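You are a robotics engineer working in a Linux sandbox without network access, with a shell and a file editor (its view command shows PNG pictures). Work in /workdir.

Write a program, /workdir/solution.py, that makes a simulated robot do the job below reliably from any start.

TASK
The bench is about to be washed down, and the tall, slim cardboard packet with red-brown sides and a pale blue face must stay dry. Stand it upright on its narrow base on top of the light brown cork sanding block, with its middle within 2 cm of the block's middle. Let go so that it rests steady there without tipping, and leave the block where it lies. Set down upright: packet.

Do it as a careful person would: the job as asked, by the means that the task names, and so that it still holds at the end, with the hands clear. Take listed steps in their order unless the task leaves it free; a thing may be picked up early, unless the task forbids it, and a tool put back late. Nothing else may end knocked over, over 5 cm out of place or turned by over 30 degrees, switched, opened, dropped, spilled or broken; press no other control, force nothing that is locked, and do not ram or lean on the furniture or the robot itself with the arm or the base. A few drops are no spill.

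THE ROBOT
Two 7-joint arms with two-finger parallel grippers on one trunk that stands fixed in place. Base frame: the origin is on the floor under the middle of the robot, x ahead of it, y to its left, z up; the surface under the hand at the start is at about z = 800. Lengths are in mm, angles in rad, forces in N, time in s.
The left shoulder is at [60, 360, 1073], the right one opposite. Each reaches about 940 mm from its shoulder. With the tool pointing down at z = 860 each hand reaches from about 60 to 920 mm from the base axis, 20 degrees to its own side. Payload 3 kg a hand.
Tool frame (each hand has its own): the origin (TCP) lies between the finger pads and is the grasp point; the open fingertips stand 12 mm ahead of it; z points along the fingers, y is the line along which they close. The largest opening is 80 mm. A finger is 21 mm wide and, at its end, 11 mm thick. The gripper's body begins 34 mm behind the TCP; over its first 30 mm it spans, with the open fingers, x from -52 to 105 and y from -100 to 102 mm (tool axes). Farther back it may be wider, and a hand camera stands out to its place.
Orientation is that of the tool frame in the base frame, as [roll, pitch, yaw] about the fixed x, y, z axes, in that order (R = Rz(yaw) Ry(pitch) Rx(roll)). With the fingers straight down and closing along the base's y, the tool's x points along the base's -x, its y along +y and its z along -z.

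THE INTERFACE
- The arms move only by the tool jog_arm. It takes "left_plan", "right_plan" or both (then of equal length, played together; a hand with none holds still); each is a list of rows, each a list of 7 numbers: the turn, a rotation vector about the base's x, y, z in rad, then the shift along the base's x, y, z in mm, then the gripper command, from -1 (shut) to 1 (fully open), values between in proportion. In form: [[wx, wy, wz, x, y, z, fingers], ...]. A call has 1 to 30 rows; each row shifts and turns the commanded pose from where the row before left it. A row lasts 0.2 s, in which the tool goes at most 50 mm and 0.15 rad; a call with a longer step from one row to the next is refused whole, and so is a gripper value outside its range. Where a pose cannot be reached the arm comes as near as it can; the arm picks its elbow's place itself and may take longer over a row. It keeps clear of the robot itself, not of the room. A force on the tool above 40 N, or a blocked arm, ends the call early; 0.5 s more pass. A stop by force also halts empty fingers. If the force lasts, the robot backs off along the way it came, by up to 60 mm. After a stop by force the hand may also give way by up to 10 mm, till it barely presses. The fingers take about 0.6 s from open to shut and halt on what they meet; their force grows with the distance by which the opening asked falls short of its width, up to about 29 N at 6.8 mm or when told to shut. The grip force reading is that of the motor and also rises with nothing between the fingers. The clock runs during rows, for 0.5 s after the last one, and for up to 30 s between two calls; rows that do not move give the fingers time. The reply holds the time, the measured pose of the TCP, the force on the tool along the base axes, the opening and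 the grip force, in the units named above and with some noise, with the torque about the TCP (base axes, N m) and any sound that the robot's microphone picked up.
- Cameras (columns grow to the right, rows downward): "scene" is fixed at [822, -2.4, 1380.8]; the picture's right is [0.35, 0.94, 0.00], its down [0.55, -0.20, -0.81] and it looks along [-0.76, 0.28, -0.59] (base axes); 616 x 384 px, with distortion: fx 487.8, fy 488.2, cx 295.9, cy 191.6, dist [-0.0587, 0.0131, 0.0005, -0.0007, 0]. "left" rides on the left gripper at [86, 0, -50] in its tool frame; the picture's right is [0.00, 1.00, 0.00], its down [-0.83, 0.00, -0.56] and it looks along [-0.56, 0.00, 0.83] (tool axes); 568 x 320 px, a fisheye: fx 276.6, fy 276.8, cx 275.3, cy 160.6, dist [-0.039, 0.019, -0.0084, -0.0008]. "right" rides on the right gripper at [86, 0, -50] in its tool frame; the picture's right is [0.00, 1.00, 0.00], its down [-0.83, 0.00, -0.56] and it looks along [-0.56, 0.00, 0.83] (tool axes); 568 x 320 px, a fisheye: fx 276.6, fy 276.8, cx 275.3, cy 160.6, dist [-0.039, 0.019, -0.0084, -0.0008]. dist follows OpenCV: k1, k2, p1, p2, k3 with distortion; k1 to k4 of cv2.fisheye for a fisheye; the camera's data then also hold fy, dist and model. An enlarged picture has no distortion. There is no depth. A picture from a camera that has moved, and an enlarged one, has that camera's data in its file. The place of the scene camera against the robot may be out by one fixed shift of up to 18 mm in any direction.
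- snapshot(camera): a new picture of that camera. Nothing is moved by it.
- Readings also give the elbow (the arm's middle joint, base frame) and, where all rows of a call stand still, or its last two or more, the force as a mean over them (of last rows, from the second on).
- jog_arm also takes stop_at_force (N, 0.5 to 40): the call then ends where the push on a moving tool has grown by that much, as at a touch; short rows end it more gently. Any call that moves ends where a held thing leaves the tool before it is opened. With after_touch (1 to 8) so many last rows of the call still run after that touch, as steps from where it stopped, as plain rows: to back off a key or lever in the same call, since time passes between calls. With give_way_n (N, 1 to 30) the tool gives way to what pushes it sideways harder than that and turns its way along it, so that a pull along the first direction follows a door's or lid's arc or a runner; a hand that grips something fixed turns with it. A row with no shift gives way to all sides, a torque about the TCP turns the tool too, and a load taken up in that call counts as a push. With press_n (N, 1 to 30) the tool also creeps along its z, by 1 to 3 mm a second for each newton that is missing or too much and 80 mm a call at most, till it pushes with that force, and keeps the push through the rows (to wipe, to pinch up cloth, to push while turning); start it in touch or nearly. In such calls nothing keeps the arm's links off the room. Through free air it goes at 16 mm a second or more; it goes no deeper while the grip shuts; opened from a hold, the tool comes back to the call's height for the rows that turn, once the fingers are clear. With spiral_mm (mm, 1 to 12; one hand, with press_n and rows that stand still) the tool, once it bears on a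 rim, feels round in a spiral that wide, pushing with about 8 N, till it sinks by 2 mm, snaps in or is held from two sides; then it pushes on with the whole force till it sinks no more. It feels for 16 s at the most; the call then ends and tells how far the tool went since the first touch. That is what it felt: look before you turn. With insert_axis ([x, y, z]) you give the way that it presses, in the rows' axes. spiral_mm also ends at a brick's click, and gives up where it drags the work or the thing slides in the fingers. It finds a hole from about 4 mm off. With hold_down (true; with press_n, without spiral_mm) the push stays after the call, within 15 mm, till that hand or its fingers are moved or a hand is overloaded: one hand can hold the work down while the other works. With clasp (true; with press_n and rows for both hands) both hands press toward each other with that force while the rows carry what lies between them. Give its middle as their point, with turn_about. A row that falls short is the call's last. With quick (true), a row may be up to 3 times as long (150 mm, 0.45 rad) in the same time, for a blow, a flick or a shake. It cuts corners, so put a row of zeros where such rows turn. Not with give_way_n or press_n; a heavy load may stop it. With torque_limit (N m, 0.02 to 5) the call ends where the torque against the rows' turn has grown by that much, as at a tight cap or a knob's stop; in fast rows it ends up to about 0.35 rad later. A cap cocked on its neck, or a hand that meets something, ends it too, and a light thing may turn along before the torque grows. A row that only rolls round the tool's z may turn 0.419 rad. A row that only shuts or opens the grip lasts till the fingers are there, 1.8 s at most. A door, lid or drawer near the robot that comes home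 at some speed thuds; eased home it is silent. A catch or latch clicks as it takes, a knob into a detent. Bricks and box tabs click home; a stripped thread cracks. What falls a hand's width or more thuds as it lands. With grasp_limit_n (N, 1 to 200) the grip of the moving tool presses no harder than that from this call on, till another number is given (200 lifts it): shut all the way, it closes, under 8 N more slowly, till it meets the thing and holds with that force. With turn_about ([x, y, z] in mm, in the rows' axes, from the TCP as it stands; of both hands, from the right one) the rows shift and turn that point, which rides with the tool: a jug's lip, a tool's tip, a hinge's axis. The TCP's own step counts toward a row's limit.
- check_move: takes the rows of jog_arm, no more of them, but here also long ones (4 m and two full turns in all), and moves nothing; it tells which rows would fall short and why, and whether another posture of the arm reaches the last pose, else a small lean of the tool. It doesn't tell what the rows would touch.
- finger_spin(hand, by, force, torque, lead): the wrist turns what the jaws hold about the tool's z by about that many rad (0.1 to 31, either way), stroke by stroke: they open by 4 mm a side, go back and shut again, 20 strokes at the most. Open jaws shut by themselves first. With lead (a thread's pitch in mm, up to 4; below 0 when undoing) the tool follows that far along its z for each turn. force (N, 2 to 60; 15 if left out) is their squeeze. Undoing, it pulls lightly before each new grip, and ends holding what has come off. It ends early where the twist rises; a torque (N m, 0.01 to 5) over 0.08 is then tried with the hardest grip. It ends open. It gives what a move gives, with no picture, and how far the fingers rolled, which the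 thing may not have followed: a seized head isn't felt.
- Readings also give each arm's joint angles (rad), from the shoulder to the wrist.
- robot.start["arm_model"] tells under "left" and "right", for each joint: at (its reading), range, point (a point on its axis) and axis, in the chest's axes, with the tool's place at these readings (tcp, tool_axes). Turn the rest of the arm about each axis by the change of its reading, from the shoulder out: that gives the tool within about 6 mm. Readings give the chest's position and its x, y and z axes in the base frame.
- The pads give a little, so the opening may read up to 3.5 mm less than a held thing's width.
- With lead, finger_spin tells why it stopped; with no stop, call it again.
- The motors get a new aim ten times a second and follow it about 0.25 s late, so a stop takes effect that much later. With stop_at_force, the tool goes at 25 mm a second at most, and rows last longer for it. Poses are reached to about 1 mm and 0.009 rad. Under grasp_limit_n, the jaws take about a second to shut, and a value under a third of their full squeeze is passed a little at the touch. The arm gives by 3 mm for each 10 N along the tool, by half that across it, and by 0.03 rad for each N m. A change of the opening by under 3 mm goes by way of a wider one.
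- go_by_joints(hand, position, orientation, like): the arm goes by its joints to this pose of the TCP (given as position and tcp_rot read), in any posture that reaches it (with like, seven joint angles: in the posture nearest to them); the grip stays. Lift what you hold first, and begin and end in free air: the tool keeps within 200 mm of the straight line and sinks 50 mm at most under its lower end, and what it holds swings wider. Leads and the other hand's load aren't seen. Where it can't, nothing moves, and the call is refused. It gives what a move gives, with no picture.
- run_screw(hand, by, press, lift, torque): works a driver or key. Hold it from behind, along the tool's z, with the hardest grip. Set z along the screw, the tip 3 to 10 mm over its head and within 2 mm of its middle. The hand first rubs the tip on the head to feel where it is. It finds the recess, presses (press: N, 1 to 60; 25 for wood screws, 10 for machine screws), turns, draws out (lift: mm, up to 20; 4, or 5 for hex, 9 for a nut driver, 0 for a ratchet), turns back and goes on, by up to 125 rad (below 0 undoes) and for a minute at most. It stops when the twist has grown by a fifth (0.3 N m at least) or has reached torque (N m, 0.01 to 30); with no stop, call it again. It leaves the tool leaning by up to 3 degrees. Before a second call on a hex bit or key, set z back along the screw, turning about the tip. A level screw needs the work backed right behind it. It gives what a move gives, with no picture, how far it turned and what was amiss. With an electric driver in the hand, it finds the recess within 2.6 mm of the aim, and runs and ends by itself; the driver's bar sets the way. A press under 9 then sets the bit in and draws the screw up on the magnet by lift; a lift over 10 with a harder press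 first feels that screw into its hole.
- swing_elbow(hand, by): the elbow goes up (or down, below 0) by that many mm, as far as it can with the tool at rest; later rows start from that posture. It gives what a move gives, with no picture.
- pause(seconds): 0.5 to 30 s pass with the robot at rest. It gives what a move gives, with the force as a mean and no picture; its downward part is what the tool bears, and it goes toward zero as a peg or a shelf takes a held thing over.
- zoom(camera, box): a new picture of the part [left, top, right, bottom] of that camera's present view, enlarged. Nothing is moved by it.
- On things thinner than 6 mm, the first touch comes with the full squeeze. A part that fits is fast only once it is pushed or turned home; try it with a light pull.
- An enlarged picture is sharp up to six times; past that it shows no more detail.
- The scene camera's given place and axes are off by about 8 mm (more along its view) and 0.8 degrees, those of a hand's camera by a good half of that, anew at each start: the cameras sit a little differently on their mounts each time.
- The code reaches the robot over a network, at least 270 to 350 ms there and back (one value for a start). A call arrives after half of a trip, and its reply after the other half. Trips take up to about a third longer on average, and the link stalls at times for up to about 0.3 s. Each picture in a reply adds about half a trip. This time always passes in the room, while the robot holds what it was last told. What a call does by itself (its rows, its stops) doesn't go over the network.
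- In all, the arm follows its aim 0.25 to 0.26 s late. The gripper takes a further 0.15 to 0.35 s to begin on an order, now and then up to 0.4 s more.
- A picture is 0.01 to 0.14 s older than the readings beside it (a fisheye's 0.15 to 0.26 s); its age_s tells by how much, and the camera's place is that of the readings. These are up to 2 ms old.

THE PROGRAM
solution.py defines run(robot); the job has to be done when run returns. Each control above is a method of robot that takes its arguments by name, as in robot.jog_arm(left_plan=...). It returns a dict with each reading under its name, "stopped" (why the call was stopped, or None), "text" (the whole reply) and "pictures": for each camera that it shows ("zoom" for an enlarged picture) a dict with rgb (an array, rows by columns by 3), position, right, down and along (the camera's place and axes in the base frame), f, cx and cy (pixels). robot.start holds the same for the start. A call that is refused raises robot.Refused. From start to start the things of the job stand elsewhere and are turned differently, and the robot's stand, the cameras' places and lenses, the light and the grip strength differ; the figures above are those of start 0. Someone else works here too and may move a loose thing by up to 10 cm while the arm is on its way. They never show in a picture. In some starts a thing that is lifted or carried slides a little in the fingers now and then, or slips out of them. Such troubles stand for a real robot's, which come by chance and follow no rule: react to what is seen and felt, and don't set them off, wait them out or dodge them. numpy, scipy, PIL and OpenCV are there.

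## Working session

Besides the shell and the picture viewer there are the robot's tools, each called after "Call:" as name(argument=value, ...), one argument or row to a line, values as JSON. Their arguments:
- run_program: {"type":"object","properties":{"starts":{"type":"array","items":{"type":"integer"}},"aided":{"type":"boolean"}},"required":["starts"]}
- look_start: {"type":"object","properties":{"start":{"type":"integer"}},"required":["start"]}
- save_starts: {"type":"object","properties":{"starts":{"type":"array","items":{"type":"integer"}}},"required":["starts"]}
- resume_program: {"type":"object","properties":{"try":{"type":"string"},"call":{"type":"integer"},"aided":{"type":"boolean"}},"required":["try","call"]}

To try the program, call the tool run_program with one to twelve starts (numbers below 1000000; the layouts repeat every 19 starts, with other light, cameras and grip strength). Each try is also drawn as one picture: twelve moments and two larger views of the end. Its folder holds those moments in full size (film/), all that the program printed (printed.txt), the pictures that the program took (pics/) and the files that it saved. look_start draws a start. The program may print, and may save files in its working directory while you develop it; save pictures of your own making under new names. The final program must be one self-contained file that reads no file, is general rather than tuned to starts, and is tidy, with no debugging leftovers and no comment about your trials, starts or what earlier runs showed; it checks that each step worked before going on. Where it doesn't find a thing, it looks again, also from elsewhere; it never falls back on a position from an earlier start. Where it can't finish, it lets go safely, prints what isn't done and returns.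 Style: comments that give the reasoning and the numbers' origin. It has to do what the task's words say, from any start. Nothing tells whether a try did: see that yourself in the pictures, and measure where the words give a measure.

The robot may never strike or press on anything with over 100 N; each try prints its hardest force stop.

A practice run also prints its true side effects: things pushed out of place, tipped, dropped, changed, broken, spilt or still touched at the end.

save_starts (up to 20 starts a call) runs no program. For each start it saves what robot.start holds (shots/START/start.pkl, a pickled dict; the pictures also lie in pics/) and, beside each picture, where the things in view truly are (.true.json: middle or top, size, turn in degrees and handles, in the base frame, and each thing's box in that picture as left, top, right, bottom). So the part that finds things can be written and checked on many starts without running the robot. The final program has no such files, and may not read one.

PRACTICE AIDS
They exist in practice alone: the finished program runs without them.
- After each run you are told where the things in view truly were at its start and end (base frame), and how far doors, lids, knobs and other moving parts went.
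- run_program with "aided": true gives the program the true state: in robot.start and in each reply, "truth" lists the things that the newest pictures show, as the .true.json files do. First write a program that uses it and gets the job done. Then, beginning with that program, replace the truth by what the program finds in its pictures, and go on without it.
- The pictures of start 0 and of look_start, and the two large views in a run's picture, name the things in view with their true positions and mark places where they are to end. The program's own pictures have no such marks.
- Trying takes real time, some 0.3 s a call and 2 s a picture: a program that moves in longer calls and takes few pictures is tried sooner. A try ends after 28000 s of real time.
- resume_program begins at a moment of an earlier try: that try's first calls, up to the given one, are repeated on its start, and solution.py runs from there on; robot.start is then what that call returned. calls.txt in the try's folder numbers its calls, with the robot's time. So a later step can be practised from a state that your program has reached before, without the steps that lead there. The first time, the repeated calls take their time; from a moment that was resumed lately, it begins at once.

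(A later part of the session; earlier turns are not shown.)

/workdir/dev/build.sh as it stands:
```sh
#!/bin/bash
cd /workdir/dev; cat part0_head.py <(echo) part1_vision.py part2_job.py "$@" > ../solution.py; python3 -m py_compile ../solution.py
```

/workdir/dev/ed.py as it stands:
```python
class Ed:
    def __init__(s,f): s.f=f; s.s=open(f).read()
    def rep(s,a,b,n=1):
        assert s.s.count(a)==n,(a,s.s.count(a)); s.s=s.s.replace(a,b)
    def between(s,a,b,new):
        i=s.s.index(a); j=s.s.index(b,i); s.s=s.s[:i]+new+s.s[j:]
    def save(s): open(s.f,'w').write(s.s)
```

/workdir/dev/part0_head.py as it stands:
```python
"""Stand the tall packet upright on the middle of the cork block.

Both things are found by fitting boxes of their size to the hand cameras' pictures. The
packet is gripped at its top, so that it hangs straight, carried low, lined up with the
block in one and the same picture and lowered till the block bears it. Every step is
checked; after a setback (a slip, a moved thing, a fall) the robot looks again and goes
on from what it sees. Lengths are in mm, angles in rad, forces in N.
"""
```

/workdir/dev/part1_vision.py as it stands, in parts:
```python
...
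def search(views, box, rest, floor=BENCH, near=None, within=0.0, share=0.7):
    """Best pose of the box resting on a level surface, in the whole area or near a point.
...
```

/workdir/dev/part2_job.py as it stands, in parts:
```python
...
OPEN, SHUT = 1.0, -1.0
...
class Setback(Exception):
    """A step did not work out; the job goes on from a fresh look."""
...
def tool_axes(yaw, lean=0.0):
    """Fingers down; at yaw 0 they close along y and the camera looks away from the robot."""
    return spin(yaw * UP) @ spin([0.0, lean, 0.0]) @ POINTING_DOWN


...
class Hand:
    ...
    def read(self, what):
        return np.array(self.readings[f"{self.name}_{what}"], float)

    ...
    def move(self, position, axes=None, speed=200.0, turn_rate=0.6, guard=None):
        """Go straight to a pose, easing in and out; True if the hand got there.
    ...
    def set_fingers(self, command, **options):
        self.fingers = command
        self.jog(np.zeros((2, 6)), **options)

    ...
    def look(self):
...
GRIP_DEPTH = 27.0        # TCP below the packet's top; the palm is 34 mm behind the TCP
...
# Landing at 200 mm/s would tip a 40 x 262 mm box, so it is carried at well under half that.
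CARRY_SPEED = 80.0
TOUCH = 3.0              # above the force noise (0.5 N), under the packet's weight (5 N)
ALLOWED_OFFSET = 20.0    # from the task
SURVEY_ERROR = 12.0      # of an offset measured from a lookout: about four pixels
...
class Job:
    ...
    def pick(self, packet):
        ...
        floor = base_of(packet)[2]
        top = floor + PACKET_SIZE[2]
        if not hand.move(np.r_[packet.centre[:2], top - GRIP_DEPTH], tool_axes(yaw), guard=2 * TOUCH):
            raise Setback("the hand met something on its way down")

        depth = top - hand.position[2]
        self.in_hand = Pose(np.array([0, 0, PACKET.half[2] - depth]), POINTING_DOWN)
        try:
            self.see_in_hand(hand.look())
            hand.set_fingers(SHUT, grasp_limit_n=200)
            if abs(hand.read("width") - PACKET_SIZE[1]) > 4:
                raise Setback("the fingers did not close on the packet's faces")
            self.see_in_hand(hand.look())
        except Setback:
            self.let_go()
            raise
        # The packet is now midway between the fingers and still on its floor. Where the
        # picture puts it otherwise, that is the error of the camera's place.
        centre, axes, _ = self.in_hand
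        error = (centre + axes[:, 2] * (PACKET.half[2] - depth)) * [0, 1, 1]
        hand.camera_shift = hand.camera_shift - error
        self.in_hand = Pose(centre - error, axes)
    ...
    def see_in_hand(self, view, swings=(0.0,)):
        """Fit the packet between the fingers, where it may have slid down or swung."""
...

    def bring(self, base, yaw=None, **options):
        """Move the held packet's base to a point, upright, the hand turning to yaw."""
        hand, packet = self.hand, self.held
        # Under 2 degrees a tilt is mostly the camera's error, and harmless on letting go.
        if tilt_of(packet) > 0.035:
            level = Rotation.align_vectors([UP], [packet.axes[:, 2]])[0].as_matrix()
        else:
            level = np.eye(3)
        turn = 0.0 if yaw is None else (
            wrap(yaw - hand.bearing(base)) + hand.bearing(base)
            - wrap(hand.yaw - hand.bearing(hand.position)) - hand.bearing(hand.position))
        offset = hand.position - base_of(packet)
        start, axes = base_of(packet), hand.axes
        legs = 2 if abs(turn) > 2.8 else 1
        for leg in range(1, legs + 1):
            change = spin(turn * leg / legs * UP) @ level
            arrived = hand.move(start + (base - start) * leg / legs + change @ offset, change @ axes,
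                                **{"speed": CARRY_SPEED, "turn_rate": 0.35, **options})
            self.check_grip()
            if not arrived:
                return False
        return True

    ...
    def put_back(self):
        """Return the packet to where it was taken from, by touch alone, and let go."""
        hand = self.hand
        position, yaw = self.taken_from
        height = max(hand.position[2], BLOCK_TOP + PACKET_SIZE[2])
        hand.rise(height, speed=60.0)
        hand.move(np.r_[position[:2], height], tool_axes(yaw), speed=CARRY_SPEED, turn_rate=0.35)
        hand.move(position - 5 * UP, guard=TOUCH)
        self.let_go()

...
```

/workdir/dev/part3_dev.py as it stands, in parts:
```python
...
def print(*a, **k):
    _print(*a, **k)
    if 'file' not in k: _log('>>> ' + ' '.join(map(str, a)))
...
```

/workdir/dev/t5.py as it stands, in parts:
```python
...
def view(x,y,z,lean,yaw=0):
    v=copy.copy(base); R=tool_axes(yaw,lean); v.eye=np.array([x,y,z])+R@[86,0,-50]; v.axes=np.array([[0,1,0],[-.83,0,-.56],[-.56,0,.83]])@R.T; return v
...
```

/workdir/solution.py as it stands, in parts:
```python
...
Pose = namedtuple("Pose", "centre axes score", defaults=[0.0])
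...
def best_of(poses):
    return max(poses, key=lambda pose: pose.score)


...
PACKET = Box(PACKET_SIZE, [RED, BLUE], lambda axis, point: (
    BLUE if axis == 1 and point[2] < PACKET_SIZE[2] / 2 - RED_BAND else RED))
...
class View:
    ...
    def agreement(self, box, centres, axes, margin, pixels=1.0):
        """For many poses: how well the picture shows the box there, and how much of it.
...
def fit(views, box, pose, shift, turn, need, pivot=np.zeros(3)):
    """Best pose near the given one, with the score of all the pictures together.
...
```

View /workdir/pics/show.png

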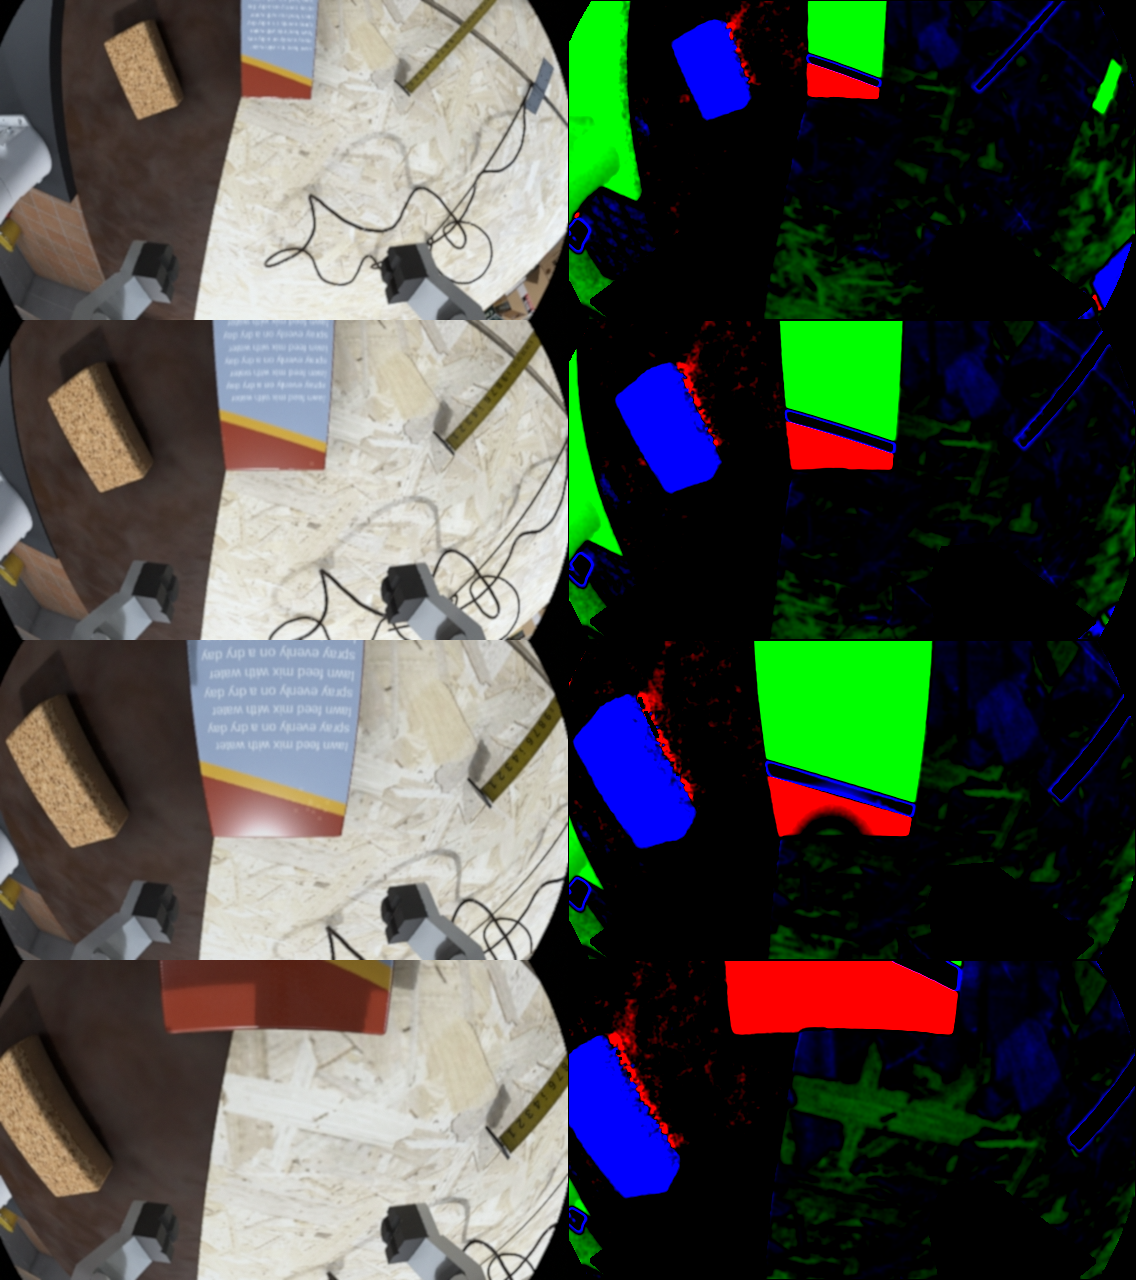

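```bash
cd /workdir/dev; python3 - <<'E'
import glob,re,numpy as np
num=lambda s:np.array([float(x) for x in re.findall(r'-?\d+\.?\d*(?:e[-+]\d+)?',s)])
R=[]
for f in sorted(glob.glob('../runs/01[14568]*/log.txt')):
    L=open(f).read().split('\n'); prev=None
    for i,l in enumerate(L):
        if 'see_in_hand' in l and 'pick' in L[i-1] and 'set_fingers' not in L[i-2]:
            R.append(num(re.search(r'rel \[(.*?)\]',l)[1]))
        if 'survey' in l and 'snap' in l: prev=None; cur='s'
        if 'find_standing' in l:
            p=num(re.search(r'\[(.*?)\]',l)[1])
            if prev is not None and np.linalg.norm(p-prev)>25: print(f.split('/')[2],prev,p)
            prev=p
R=np.array(R); print(len(R),np.abs(R[:,:2]).max(0),np.percentile(np.abs(R[:,:2]),90,axis=0))
E
```

```text
016_start54 [ 735. -299.  931.] [ 691. -297.  961.]
016_start54 [ 734. -290.  931.] [ 670. -296.  961.]
016_start54 [ 670. -296.  961.] [ 694. -283.  961.]
53 [5.4 4.3] [2.96 2.  ]
```

```bash
cd /workdir/dev; python3 - <<'E'
from ed import Ed
e=Ed('part2_job.py')
e.rep('''            self.see_in_hand(hand.look())
            hand.set_fingers(SHUT, grasp_limit_n=200)
''','''            self.see_in_hand(hand.look())
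            # It was lined up to 5 mm from above; well over twice that means it has moved.
            if np.linalg.norm(self.in_hand.centre[:2]) > 12:
                raise Setback("the packet is no longer midway between the fingers")
            hand.set_fingers(SHUT, grasp_limit_n=200)
''')
e.save()
E
./build.sh; awk 'length>100{print FILENAME":"FNR": "length": "$0}' ../solution.py; python3 -m pyflakes ../solution.py 2>&1 | head; wc -l ../solution.py; grep -n -i -E "start[0-9 ]|trial|run[s ]|truth|open\(|pickle" ../solution.py
```

```text
../solution.py:581: 102:         if not hand.move(np.r_[packet.centre[:2], top - GRIP_DEPTH], tool_axes(yaw), guard=2 * TOUCH):
../solution.py:664: 101:             arrived = hand.move(start + (base - start) * leg / legs + change @ offset, change @ axes,
../solution.py:801: 105:         twins = [fit([view], PACKET, Pose(packet.centre, packet.axes * flip), [7, 7, 7], [0.05] * 3, 0.6)
../solution.py:808: 104:         return Pose(centre, both[view.agreement(PACKET, np.array([centre] * 2), both, 3.0)[0].argmax()])
python3.13: No module named pyflakes
938 ../solution.py
472:        start = hand.bearing(hand.position) + wrap(hand.yaw - hand.bearing(hand.position))
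475:            hand.go((hand.position + position) / 2, tool_axes((start + end) / 2), **options)
664:            arrived = hand.move(start + (base - start) * leg / legs + change @ offset, change @ axes,
736:        start = base_of(self.held)
737:        stops = [np.r_[(start + share * (self.block.centre - start))[:2], CARRY_HEIGHT]
```

```bash
cd /workdir/dev; python3 - <<'E'
from ed import Ed
e=Ed('part2_job.py')
e.rep('''        if not hand.move(np.r_[packet.centre[:2], top - GRIP_DEPTH], tool_axes(yaw), guard=2 * TOUCH):
''','''        grip = np.r_[packet.centre[:2], top - GRIP_DEPTH]
        if not hand.move(grip, tool_axes(yaw), guard=2 * TOUCH):
''')
e.rep('''            arrived = hand.move(start + (base - start) * leg / legs + change @ offset, change @ axes,
                                **{"speed": CARRY_SPEED, "turn_rate": 0.35, **options})
''','''            target = start + (base - start) * leg / legs + change @ offset
            arrived = hand.move(target, change @ axes, speed, CARRY_TURN, guard)
''')
e.rep("def bring(self, base, yaw=None, **options):","def bring(self, base, yaw=None, speed=CARRY_SPEED, guard=None):")
e.rep("tool_axes(yaw), speed=CARRY_SPEED, turn_rate=0.35)","tool_axes(yaw), CARRY_SPEED, CARRY_TURN)")
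e.rep('''CARRY_SPEED = 80.0
''','''CARRY_SPEED = 80.0
CARRY_TURN = 0.35        # rad a second: the base's corners move at 15 mm/s
''')
e.rep('''        twins = [fit([view], PACKET, Pose(packet.centre, packet.axes * flip), [7, 7, 7], [0.05] * 3, 0.6)
                 for flip in ([1, 1, 1], [1, -1, -1])]
        centre, axes, score = best_of(twins)
''','''        twins = [Pose(packet.centre, packet.axes * flip) for flip in ([1, 1, 1], [1, -1, -1])]
        centre, axes, score = best_of(fit([view], PACKET, twin, [7, 7, 7], [0.05] * 3, need=0.6)
                                      for twin in twins)
''')
e.rep('''        return Pose(centre, both[view.agreement(PACKET, np.array([centre] * 2), both, 3.0)[0].argmax()])
''','''        scores, _ = view.agreement(PACKET, np.array([centre] * 2), both, 3.0)
        return Pose(centre, both[scores.argmax()])
''')
e.save()
E
./build.sh; awk 'length>100{print FILENAME":"FNR": "length": "$0}' ../solution.py; grep -n "self.bring(" ../solution.py; sed -n 1,30p ../solution.py; sed -n 93,122p ../solution.py; sed -n 418,445p ../solution.py; md5sum ../solution.py
```

```text
716:                self.bring(np.r_[base[:2], CARRY_HEIGHT])
723:                    self.bring(middle, yaw, guard=TOUCH)
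731:                self.bring(middle, crossing if at_gate else None, guard=TOUCH)
733:                self.bring(gate, crossing)
743:        self.bring(stop, self.hand.wrist_yaw(self.hand.yaw, stop))
751:            touched = not self.bring(np.r_[point[:2], floor - 8], speed=12.0, guard=TOUCH)
761:        self.bring(np.r_[base_of(self.held)[:2], CARRY_HEIGHT])
771:                self.bring(np.r_[base[:2], CARRY_HEIGHT])
773:                    self.bring(self.gate()[0], guard=TOUCH)
"""Stand the tall packet upright on the middle of the cork block.

Both things are found by fitting boxes of their size to the hand cameras' pictures. The
packet is gripped at its top, so that it hangs straight, carried low, lined up with the
block in one and the same picture and lowered till the block bears it. Every step is
checked; after a setback (a slip, a moved thing, a fall) the robot looks again and goes
on from what it sees. Lengths are in mm, angles in rad, forces in N.
"""

import copy
import itertools
from collections import namedtuple

import cv2
import numpy as np
from scipy.spatial.transform import Rotation

# ---------------------------------------------------------------- the things

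BENCH = 800.0                                 # height of the bench top (robot's data)
PACKET_SIZE = np.array([75.0, 40.0, 262.0])   # measured: width, thickness, height
BLOCK_SIZE = np.array([110.0, 62.0, 30.0])    # measured: length, width, height
RED_BAND = 32.0                               # measured: red top of each blue face, mean length
BLOCK_TOP = BENCH + BLOCK_SIZE[2]
# Searched area, x then y: all of the bench that a hand can reach from above.
AREA = ((160.0, 830.0), (-650.0, 650.0))

UP = np.array([0.0, 0.0, 1.0])
RED, BLUE, CORK = range(3)
# A box's own axes are x along its width or length, y across it, z toward its top.
            for side, p, q in itertools.product((0, 1), *steps):
                point = np.zeros(3)
                point[[axis, a, b]] = 2 * side - 1, p, q
                point *= self.half
                faces.append((point, axis + 3 * side, colour_at(axis, point)))
        # Faces are numbered -x, -y, -z, +x, +y, +z.
        self.edge_points, self.outward, self.face_a, self.face_b = map(np.array, zip(*edges))
        self.face_points, self.face, self.face_colour = map(np.array, zip(*faces))

    def points_at(self, pose):
        return np.vstack([self.corners, self.edge_points]) @ pose.axes.T + pose.centre


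PACKET = Box(PACKET_SIZE, [RED, BLUE], lambda axis, point: (
    BLUE if axis == 1 and point[2] < PACKET_SIZE[2] / 2 - RED_BAND else RED))
BLOCK = Box(BLOCK_SIZE, [CORK], lambda axis, point: CORK)


# -------------------------------------------------------------------- seeing

class View:
    """One picture of a hand camera, turned into maps of redness, blueness, corkness."""

    def __init__(self, picture, shift=0.0, grey=(0.0, 0.0)):
        """shift corrects the camera's place; grey is the chroma that it gives a grey thing."""
        self.picture = picture
        self.eye = np.array(picture["position"], float) + shift
        self.axes = np.array([picture[k] for k in ("right", "down", "along")], float)
        # Smoothed as logarithms, so that bright wood doesn't bleed into a dark outline.
        log = cv2.GaussianBlur(np.log(picture["rgb"].astype(np.float32) + 4), (0, 0), 1.0)
        view = View(picture, self.axes @ self.camera_shift, self.grey)
        if self.read("width") > 70:
            for side in (-1, 1):
                view = view.without(FINGER * [1, side, 1] @ self.axes.T + self.position)
        return view


# ------------------------------------------------------------------- the job

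FOUND = 0.72             # agreement from which a fit counts; 1 is a perfect match
SURE = 0.8               # from which no further lookout is needed
CLEAN = 0.9              # from which no better fit is sought in the same picture
TRAVEL_HEIGHT = 1170.0   # fingertips 65 mm above the packet even when it is on the block
# Places to look from (x, |y|, z, lean): the camera looks 34 degrees ahead of the fingers,
# so the hand leans back to take in the bench's near edge too.
LOOKOUTS = [(340, 260, 1370, 0.2), (520, 220, 1350, 0.2), (400, 480, 1370, 0.2)]
PARKED = (340, 560, 1300, 0.26)
HOVER = (PACKET.half[2] + 58) * UP   # clears the packet's top even if it is on the block
GRIP_DEPTH = 27.0        # TCP below the packet's top; the palm is 34 mm behind the TCP
END_GRIP = 21.0          # from a lying packet's end and upper face: its corner swings past the palm
LIGHT_GRIP = 7.0         # bears one end of the packet (2.5 N) but lets it swivel
MOST_SLIDE = 18.0        # of the 39 mm that the fingers overlap; after more, grip anew
CLEARANCE = 16.0         # carried base over the block's top: room for a few small slides
CARRY_HEIGHT = BLOCK_TOP + CLEARANCE
# Landing at 200 mm/s would tip a 40 x 262 mm box, so it is carried at well under half that.
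CARRY_SPEED = 80.0
CARRY_TURN = 0.35        # rad a second: the base's corners move at 15 mm/s
TOUCH = 3.0              # above the force noise (0.5 N), under the packet's weight (5 N)
649ee25f2ef032f63ae434f1fc6df2a4  ../solution.py
```

Call:
run_program(
  starts=[120,121,122,123,124,125,126,127,128,129,130,131],
)

```text
start 120: the program ran to its end; ended at 90 s after 37 calls; force stops 0; side effects: none; picture: runs/019_start120/film.png
truly, at the start (base frame, mm): lawn feed packet middle [384.0, 225.0, 931.0], turned -9.0 degrees; sanding block middle [468.0, -263.0, 815.0], turned -119.0 degrees; measuring tape middle [745.0, 49.0, 817.0], slid to 50.0 (shut 0.0, open 50.0); measuring tape middle [763.0, 96.0, 817.0], slid to 50.0 (shut 0.0, open 50.0); measuring tape hook middle [720.0, -9.0, 817.0], slid to 50.0 (shut 0.0, open 50.0); measuring tape middle [781.0, 142.0, 817.0], slid to 50.0 (shut 0.0, open 50.0); measuring tape middle [799.0, 189.0, 817.0], slid to 44.0 (shut 0.0, open 50.0); eraser middle [630.0, 425.0, 806.0], turned -155.0 degrees
truly, at the end (base frame, mm): lawn feed packet middle [467.0, -266.0, 961.0], turned 60.0 degrees; sanding block middle [468.0, -263.0, 815.0], turned -119.0 degrees
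truly, parts that move: measuring tape slides from 0 (shut) to 50 (open) mm: 50 at the start, 44 to 50 on the way, 50 at the end; measuring tape hook slides from 0 (shut) to 50 (open) mm: 50 at the start, 50 to 50 on the way, 50 at the end; spray bottle trigger turns from 0 (shut) to 20 (open) degrees: -0 at the start, -0 to -0 on the way, -0 at the end
Done: the packet stands on the block, 4 mm from its middle.

start 121: the program ran to its end; ended at 75 s after 32 calls; force stops 0; side effects: none; picture: runs/019_start121/film.png
truly, at the start (base frame, mm): lawn feed packet middle [416.0, 218.0, 931.0], turned -94.0 degrees; sanding block middle [455.0, -192.0, 815.0], turned -148.0 degrees; eraser middle [671.0, 375.0, 806.0], turned -155.0 degrees; sponge middle [551.0, 490.0, 816.0]; measuring tape middle [799.0, 139.0, 817.0], slid to 44.0 (shut 0.0, open 50.0); pencil middle [746.0, 425.0, 804.0], turned 172.0 degrees; measuring tape middle [781.0, 92.0, 817.0], slid to 50.0 (shut 0.0, open 50.0); tape measure middle [842.0, 176.0, 817.0], turned -111.0 degrees; paint brush middle [721.0, 490.0, 808.0], turned 4.0 degrees; measuring tape middle [763.0, 46.0, 817.0], slid to 50.0 (shut 0.0, open 50.0); measuring tape hook middle [720.0, -59.0, 817.0], slid to 50.0 (shut 0.0, open 50.0); measuring tape middle [745.0, -1.0, 817.0], slid to 50.0 (shut 0.0, open 50.0); beeswax block middle [661.0, 575.0, 811.0], turned -168.0 degrees
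truly, at the end (base frame, mm): lawn feed packet middle [453.0, -191.0, 961.0], turned -149.0 degrees; sanding block middle [455.0, -192.0, 815.0], turned -148.0 degrees
truly, parts that move: measuring tape slides from 0 (shut) to 50 (open) mm: 44 at the start, 44 to 50 on the way, 50 at the end; measuring tape hook slides from 0 (shut) to 50 (open) mm: 50 at the start, 50 to 50 on the way, 50 at the end; spray bottle trigger turns from 0 (shut) to 20 (open) degrees: -0 at the start, -0 to -0 on the way, -0 at the end
Done: the packet stands on the block, 3 mm from its middle.

start 122: the program ran to its end; ended at 88 s after 37 calls; force stops 0; side effects: none; picture: runs/019_start122/film.png
truly, at the start (base frame, mm): lawn feed packet middle [351.0, 92.0, 931.0], turned -24.0 degrees; sanding block middle [415.0, -193.0, 815.0], turned 119.0 degrees
truly, at the end (base frame, mm): lawn feed packet middle [413.0, -191.0, 961.0], turned -59.0 degrees; sanding block middle [415.0, -193.0, 815.0], turned 119.0 degrees
truly, parts that move: spray bottle trigger turns from 0 (shut) to 20 (open) degrees: -0 at the start, -0 to -0 on the way, -0 at the end
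Done: the packet stands on the block, 5 mm from its middle.

start 123: the program ran to its end; ended at 222 s after 93 calls; force stops 0; side effects: none; picture: runs/019_start123/film.png
truly, at the start (base frame, mm): lawn feed packet middle [394.0, 55.0, 931.0], turned -71.0 degrees; sanding block middle [479.0, -145.0, 815.0], turned 70.0 degrees; measuring tape middle [781.0, 143.0, 817.0], slid to 50.0 (shut 0.0, open 50.0); measuring tape middle [799.0, 189.0, 817.0], slid to 44.0 (shut 0.0, open 50.0); measuring tape middle [763.0, 96.0, 817.0], slid to 50.0 (shut 0.0, open 50.0); measuring tape middle [745.0, 49.0, 817.0], slid to 50.0 (shut 0.0, open 50.0); tape measure middle [842.0, 227.0, 817.0], turned -111.0 degrees; measuring tape hook middle [720.0, -9.0, 817.0], slid to 50.0 (shut 0.0, open 50.0); eraser middle [682.0, 425.0, 806.0], turned -155.0 degrees
truly, at the end (base frame, mm): lawn feed packet middle [480.0, -148.0, 961.0], turned -112.0 degrees; sanding block middle [479.0, -145.0, 815.0], turned 70.0 degrees
truly, parts that move: measuring tape slides from 0 (shut) to 50 (open) mm: 50 at the start, 44 to 50 on the way, 50 at the end; measuring tape hook slides from 0 (shut) to 50 (open) mm: 50 at the start, 50 to 50 on the way, 50 at the end; spray bottle trigger turns from 0 (shut) to 20 (open) degrees: -0 at the start, -0 to -0 on the way, -0 at the end
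Setback: the packet slipped out of the fingers.
Setback: the packet has slid too far down in the fingers.
Setback: the packet slipped out of the fingers.
Done: the packet stands on the block, 4 mm from its middle.

start 124: the program ran to its end; ended at 72 s after 30 calls; force stops 0; side effects: none; picture: runs/019_start124/film.png
truly, at the start (base frame, mm): lawn feed packet middle [314.0, 111.0, 931.0], turned 104.0 degrees; sanding block middle [300.0, -40.0, 815.0], turned 25.0 degrees; eraser middle [613.0, 375.0, 806.0], turned -155.0 degrees; sponge middle [493.0, 490.0, 816.0]; pencil middle [688.0, 425.0, 804.0], turned 172.0 degrees; measuring tape hook middle [720.0, -59.0, 817.0], slid to 50.0 (shut 0.0, open 50.0); paint brush middle [663.0, 490.0, 808.0], turned 4.0 degrees; measuring tape middle [799.0, 139.0, 817.0], slid to 44.0 (shut 0.0, open 50.0)
truly, at the end (base frame, mm): lawn feed packet middle [298.0, -41.0, 961.0], turned 23.0 degrees; sanding block middle [300.0, -40.0, 815.0], turned 25.0 degrees
truly, parts that move: measuring tape hook slides from 0 (shut) to 50 (open) mm: 50 at the start, 50 to 50 on the way, 50 at the end; measuring tape slides from 0 (shut) to 50 (open) mm: 44 at the start, 44 to 44 on the way, 44 at the end; spray bottle trigger turns from 0 (shut) to 20 (open) degrees: -0 at the start, -0 to -0 on the way, -0 at the end
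Done: the packet stands on the block, 2 mm from its middle.

start 125: the program ran to its end; ended at 71 s after 30 calls; force stops 0; side effects: none; picture: runs/019_start125/film.png
truly, at the start (base frame, mm): lawn feed packet middle [487.0, 335.0, 931.0], turned -168.0 degrees; sanding block middle [365.0, -16.0, 815.0], turned -40.0 degrees; spray bottle trigger middle [513.0, 802.0, 1025.0], turned to -0.0 degrees (shut 0.0, open 20.0); sponge middle [540.0, 590.0, 816.0]; measuring tape hook middle [720.0, 41.0, 817.0], slid to 50.0 (shut 0.0, open 50.0); spray bottle middle [520.0, 765.0, 935.0], turned -80.0 degrees; measuring tape middle [745.0, 99.0, 817.0], slid to 50.0 (shut 0.0, open 50.0); eraser middle [660.0, 475.0, 806.0], turned -155.0 degrees; measuring tape middle [763.0, 146.0, 817.0], slid to 50.0 (shut 0.0, open 50.0)
truly, at the end (base frame, mm): lawn feed packet middle [364.0, -16.0, 961.0], turned 139.0 degrees; sanding block middle [365.0, -16.0, 815.0], turned -40.0 degrees
truly, parts that move: spray bottle trigger turns from 0 (shut) to 20 (open) degrees: -0 at the start, -0 to -0 on the way, -0 at the end; measuring tape hook slides from 0 (shut) to 50 (open) mm: 50 at the start, 50 to 50 on the way, 50 at the end; measuring tape slides from 0 (shut) to 50 (open) mm: 50 at the start, 44 to 50 on the way, 50 at the end; tape release button slides from 0 (shut) to 3 (open) mm: -0 at the start, -0 to -0 on the way, -0 at the end
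Done: the packet stands on the block, 1 mm from its middle.

start 126: the program ran to its end; ended at 77 s after 33 calls; force stops 0; side effects: none; picture: runs/019_start126/film.png
truly, at the start (base frame, mm): lawn feed packet middle [401.0, 9.0, 931.0], turned 71.0 degrees; sanding block middle [477.0, -253.0, 815.0], turned -132.0 degrees; measuring tape hook middle [720.0, 41.0, 817.0], slid to 50.0 (shut 0.0, open 50.0); measuring tape middle [745.0, 99.0, 817.0], slid to 50.0 (shut 0.0, open 50.0); measuring tape middle [763.0, 146.0, 817.0], slid to 50.0 (shut 0.0, open 50.0); measuring tape middle [781.0, 193.0, 817.0], slid to 50.0 (shut 0.0, open 50.0); measuring tape middle [799.0, 239.0, 817.0], slid to 44.0 (shut 0.0, open 50.0)
truly, at the end (base frame, mm): lawn feed packet middle [475.0, -254.0, 961.0], turned 50.0 degrees; sanding block middle [477.0, -253.0, 815.0], turned -132.0 degrees
truly, parts that move: measuring tape hook slides from 0 (shut) to 50 (open) mm: 50 at the start, 50 to 50 on the way, 50 at the end; measuring tape slides from 0 (shut) to 50 (open) mm: 50 at the start, 44 to 50 on the way, 50 at the end; spray bottle trigger turns from 0 (shut) to 20 (open) degrees: -0 at the start, -0 to -0 on the way, -0 at the end
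Done: the packet stands on the block, 1 mm from its middle.

start 127: the program ran to its end; ended at 76 s after 33 calls; force stops 0; side effects: none; picture: runs/019_start127/film.png
truly, at the start (base frame, mm): lawn feed packet middle [329.0, -100.0, 931.0], turned -56.0 degrees; sanding block middle [320.0, -4.0, 815.0], turned -10.0 degrees; measuring tape middle [713.0, 46.0, 817.0], slid to 50.0 (shut 0.0, open 50.0); measuring tape middle [695.0, -1.0, 817.0], slid to 50.0 (shut 0.0, open 50.0); measuring tape middle [731.0, 92.0, 817.0], slid to 50.0 (shut 0.0, open 50.0); measuring tape hook middle [670.0, -59.0, 817.0], slid to 50.0 (shut 0.0, open 50.0); measuring tape middle [749.0, 139.0, 817.0], slid to 44.0 (shut 0.0, open 50.0); tape measure middle [792.0, 176.0, 817.0], turned -111.0 degrees; eraser middle [639.0, 375.0, 806.0], turned -155.0 degrees
truly, at the end (base frame, mm): lawn feed packet middle [317.0, -3.0, 961.0], turned -10.0 degrees; sanding block middle [320.0, -4.0, 815.0], turned -10.0 degrees
truly, parts that move: measuring tape slides from 0 (shut) to 50 (open) mm: 50 at the start, 44 to 50 on the way, 50 at the end; measuring tape hook slides from 0 (shut) to 50 (open) mm: 50 at the start, 50 to 50 on the way, 50 at the end
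Done: the packet stands on the block, 5 mm from its middle.

start 128: the program ran to its end; ended at 73 s after 30 calls; force stops 0; side effects: none; picture: runs/019_start128/film.png
truly, at the start (base frame, mm): lawn feed packet middle [491.0, 197.0, 931.0], turned -164.0 degrees; sanding block middle [404.0, -93.0, 815.0], turned -58.0 degrees; eraser middle [648.0, 425.0, 806.0], turned -155.0 degrees; sponge middle [528.0, 540.0, 816.0]; pencil middle [723.0, 475.0, 804.0], turned 172.0 degrees; paint brush middle [698.0, 540.0, 808.0], turned 4.0 degrees; measuring tape middle [799.0, 189.0, 817.0], slid to 44.0 (shut 0.0, open 50.0); measuring tape middle [781.0, 142.0, 817.0], slid to 50.0 (shut 0.0, open 50.0); tape measure middle [842.0, 226.0, 817.0], turned -111.0 degrees; measuring tape middle [763.0, 96.0, 817.0], slid to 50.0 (shut 0.0, open 50.0); beeswax block middle [638.0, 625.0, 811.0], turned -168.0 degrees; measuring tape hook middle [720.0, -9.0, 817.0], slid to 50.0 (shut 0.0, open 50.0)
truly, at the end (base frame, mm): lawn feed packet middle [404.0, -91.0, 961.0], turned 121.0 degrees; sanding block middle [404.0, -93.0, 815.0], turned -58.0 degrees
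truly, parts that move: measuring tape slides from 0 (shut) to 50 (open) mm: 44 at the start, 44 to 50 on the way, 50 at the end; measuring tape hook slides from 0 (shut) to 50 (open) mm: 50 at the start, 50 to 50 on the way, 50 at the end
Done: the packet stands on the block, 6 mm from its middle.

start 129: the program ran to its end; ended at 73 s after 32 calls; force stops 0; side effects: none; picture: runs/019_start129/film.png
truly, at the start (base frame, mm): lawn feed packet middle [291.0, 58.0, 931.0], turned -118.0 degrees; sanding block middle [454.0, -44.0, 815.0], turned 92.0 degrees; twisted wire middle [900.0, -145.0, 840.0]; eraser middle [668.0, 475.0, 806.0], turned -155.0 degrees; measuring tape middle [781.0, 192.0, 817.0], slid to 50.0 (shut 0.0, open 50.0); measuring tape middle [799.0, 239.0, 817.0], slid to 44.0 (shut 0.0, open 50.0); measuring tape middle [763.0, 146.0, 817.0], slid to 50.0 (shut 0.0, open 50.0); measuring tape hook middle [720.0, 41.0, 817.0], slid to 50.0 (shut 0.0, open 50.0)
truly, at the end (base frame, mm): lawn feed packet middle [454.0, -46.0, 961.0], turned -89.0 degrees; sanding block middle [454.0, -45.0, 815.0], turned 92.0 degrees
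truly, parts that move: measuring tape slides from 0 (shut) to 50 (open) mm: 50 at the start, 44 to 50 on the way, 50 at the end; measuring tape hook slides from 0 (shut) to 50 (open) mm: 50 at the start, 50 to 50 on the way, 50 at the end; spray bottle trigger turns from 0 (shut) to 20 (open) degrees: -0 at the start, -0 to -0 on the way, -0 at the end
Done: the packet stands on the block, 3 mm from its middle.

start 130: the program ran to its end; ended at 161 s after 64 calls; force stops 0; side effects: none; picture: runs/019_start130/film.png
truly, at the start (base frame, mm): lawn feed packet middle [542.0, 221.0, 931.0], turned -130.0 degrees; sanding block middle [693.0, -290.0, 815.0], turned -98.0 degrees; sponge middle [690.0, 440.0, 816.0]; eraser middle [810.0, 325.0, 806.0], turned -155.0 degrees
truly, at the end (base frame, mm): lawn feed packet middle [692.0, -289.0, 961.0], turned 81.0 degrees; sanding block middle [693.0, -290.0, 815.0], turned -98.0 degrees
truly, parts that move: measuring tape hook slides from 0 (shut) to 50 (open) mm: 50 at the start, 50 to 50 on the way, 50 at the end; measuring tape slides from 0 (shut) to 50 (open) mm: 50 at the start, 50 to 50 on the way, 50 at the end; spray bottle trigger turns from 0 (shut) to 20 (open) degrees: -0 at the start, -0 to -0 on the way, -0 at the end
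Done: the packet stands on the block, 4 mm from its middle.

start 131: the program ran to its end; ended at 84 s after 34 calls; force stops 0; side effects: none; picture: runs/019_start131/film.png
truly, at the start (base frame, mm): lawn feed packet middle [452.0, -23.0, 931.0], turned 82.0 degrees; sanding block middle [408.0, -183.0, 815.0], turned -88.0 degrees; measuring tape middle [745.0, 49.0, 817.0], slid to 50.0 (shut 0.0, open 50.0); measuring tape hook middle [720.0, -9.0, 817.0], slid to 50.0 (shut 0.0, open 50.0); measuring tape middle [763.0, 96.0, 817.0], slid to 50.0 (shut 0.0, open 50.0); measuring tape middle [781.0, 142.0, 817.0], slid to 50.0 (shut 0.0, open 50.0); measuring tape middle [799.0, 189.0, 817.0], slid to 44.0 (shut 0.0, open 50.0); tape measure middle [842.0, 226.0, 817.0], turned -111.0 degrees
truly, at the end (base frame, mm): lawn feed packet middle [408.0, -186.0, 961.0], turned 92.0 degrees; sanding block middle [408.0, -183.0, 815.0], turned -88.0 degrees
truly, parts that move: measuring tape slides from 0 (shut) to 50 (open) mm: 50 at the start, 44 to 50 on the way, 50 at the end; measuring tape hook slides from 0 (shut) to 50 (open) mm: 50 at the start, 50 to 50 on the way, 50 at the end; spray bottle trigger turns from 0 (shut) to 20 (open) degrees: -0 at the start, -0 to -0 on the way, -0 at the end
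Done: the packet stands on the block, 3 mm from its middle.
```

```bash
cd /workdir; md5sum solution.py; wc -l solution.py; ls runs | tail -15
```

```text
649ee25f2ef032f63ae434f1fc6df2a4  solution.py
941 solution.py
018_start32
018_start33
018_start34
019_start120
019_start121
019_start122
019_start123
019_start124
019_start125
019_start126
019_start127
019_start128
019_start129
019_start130
019_start131
```

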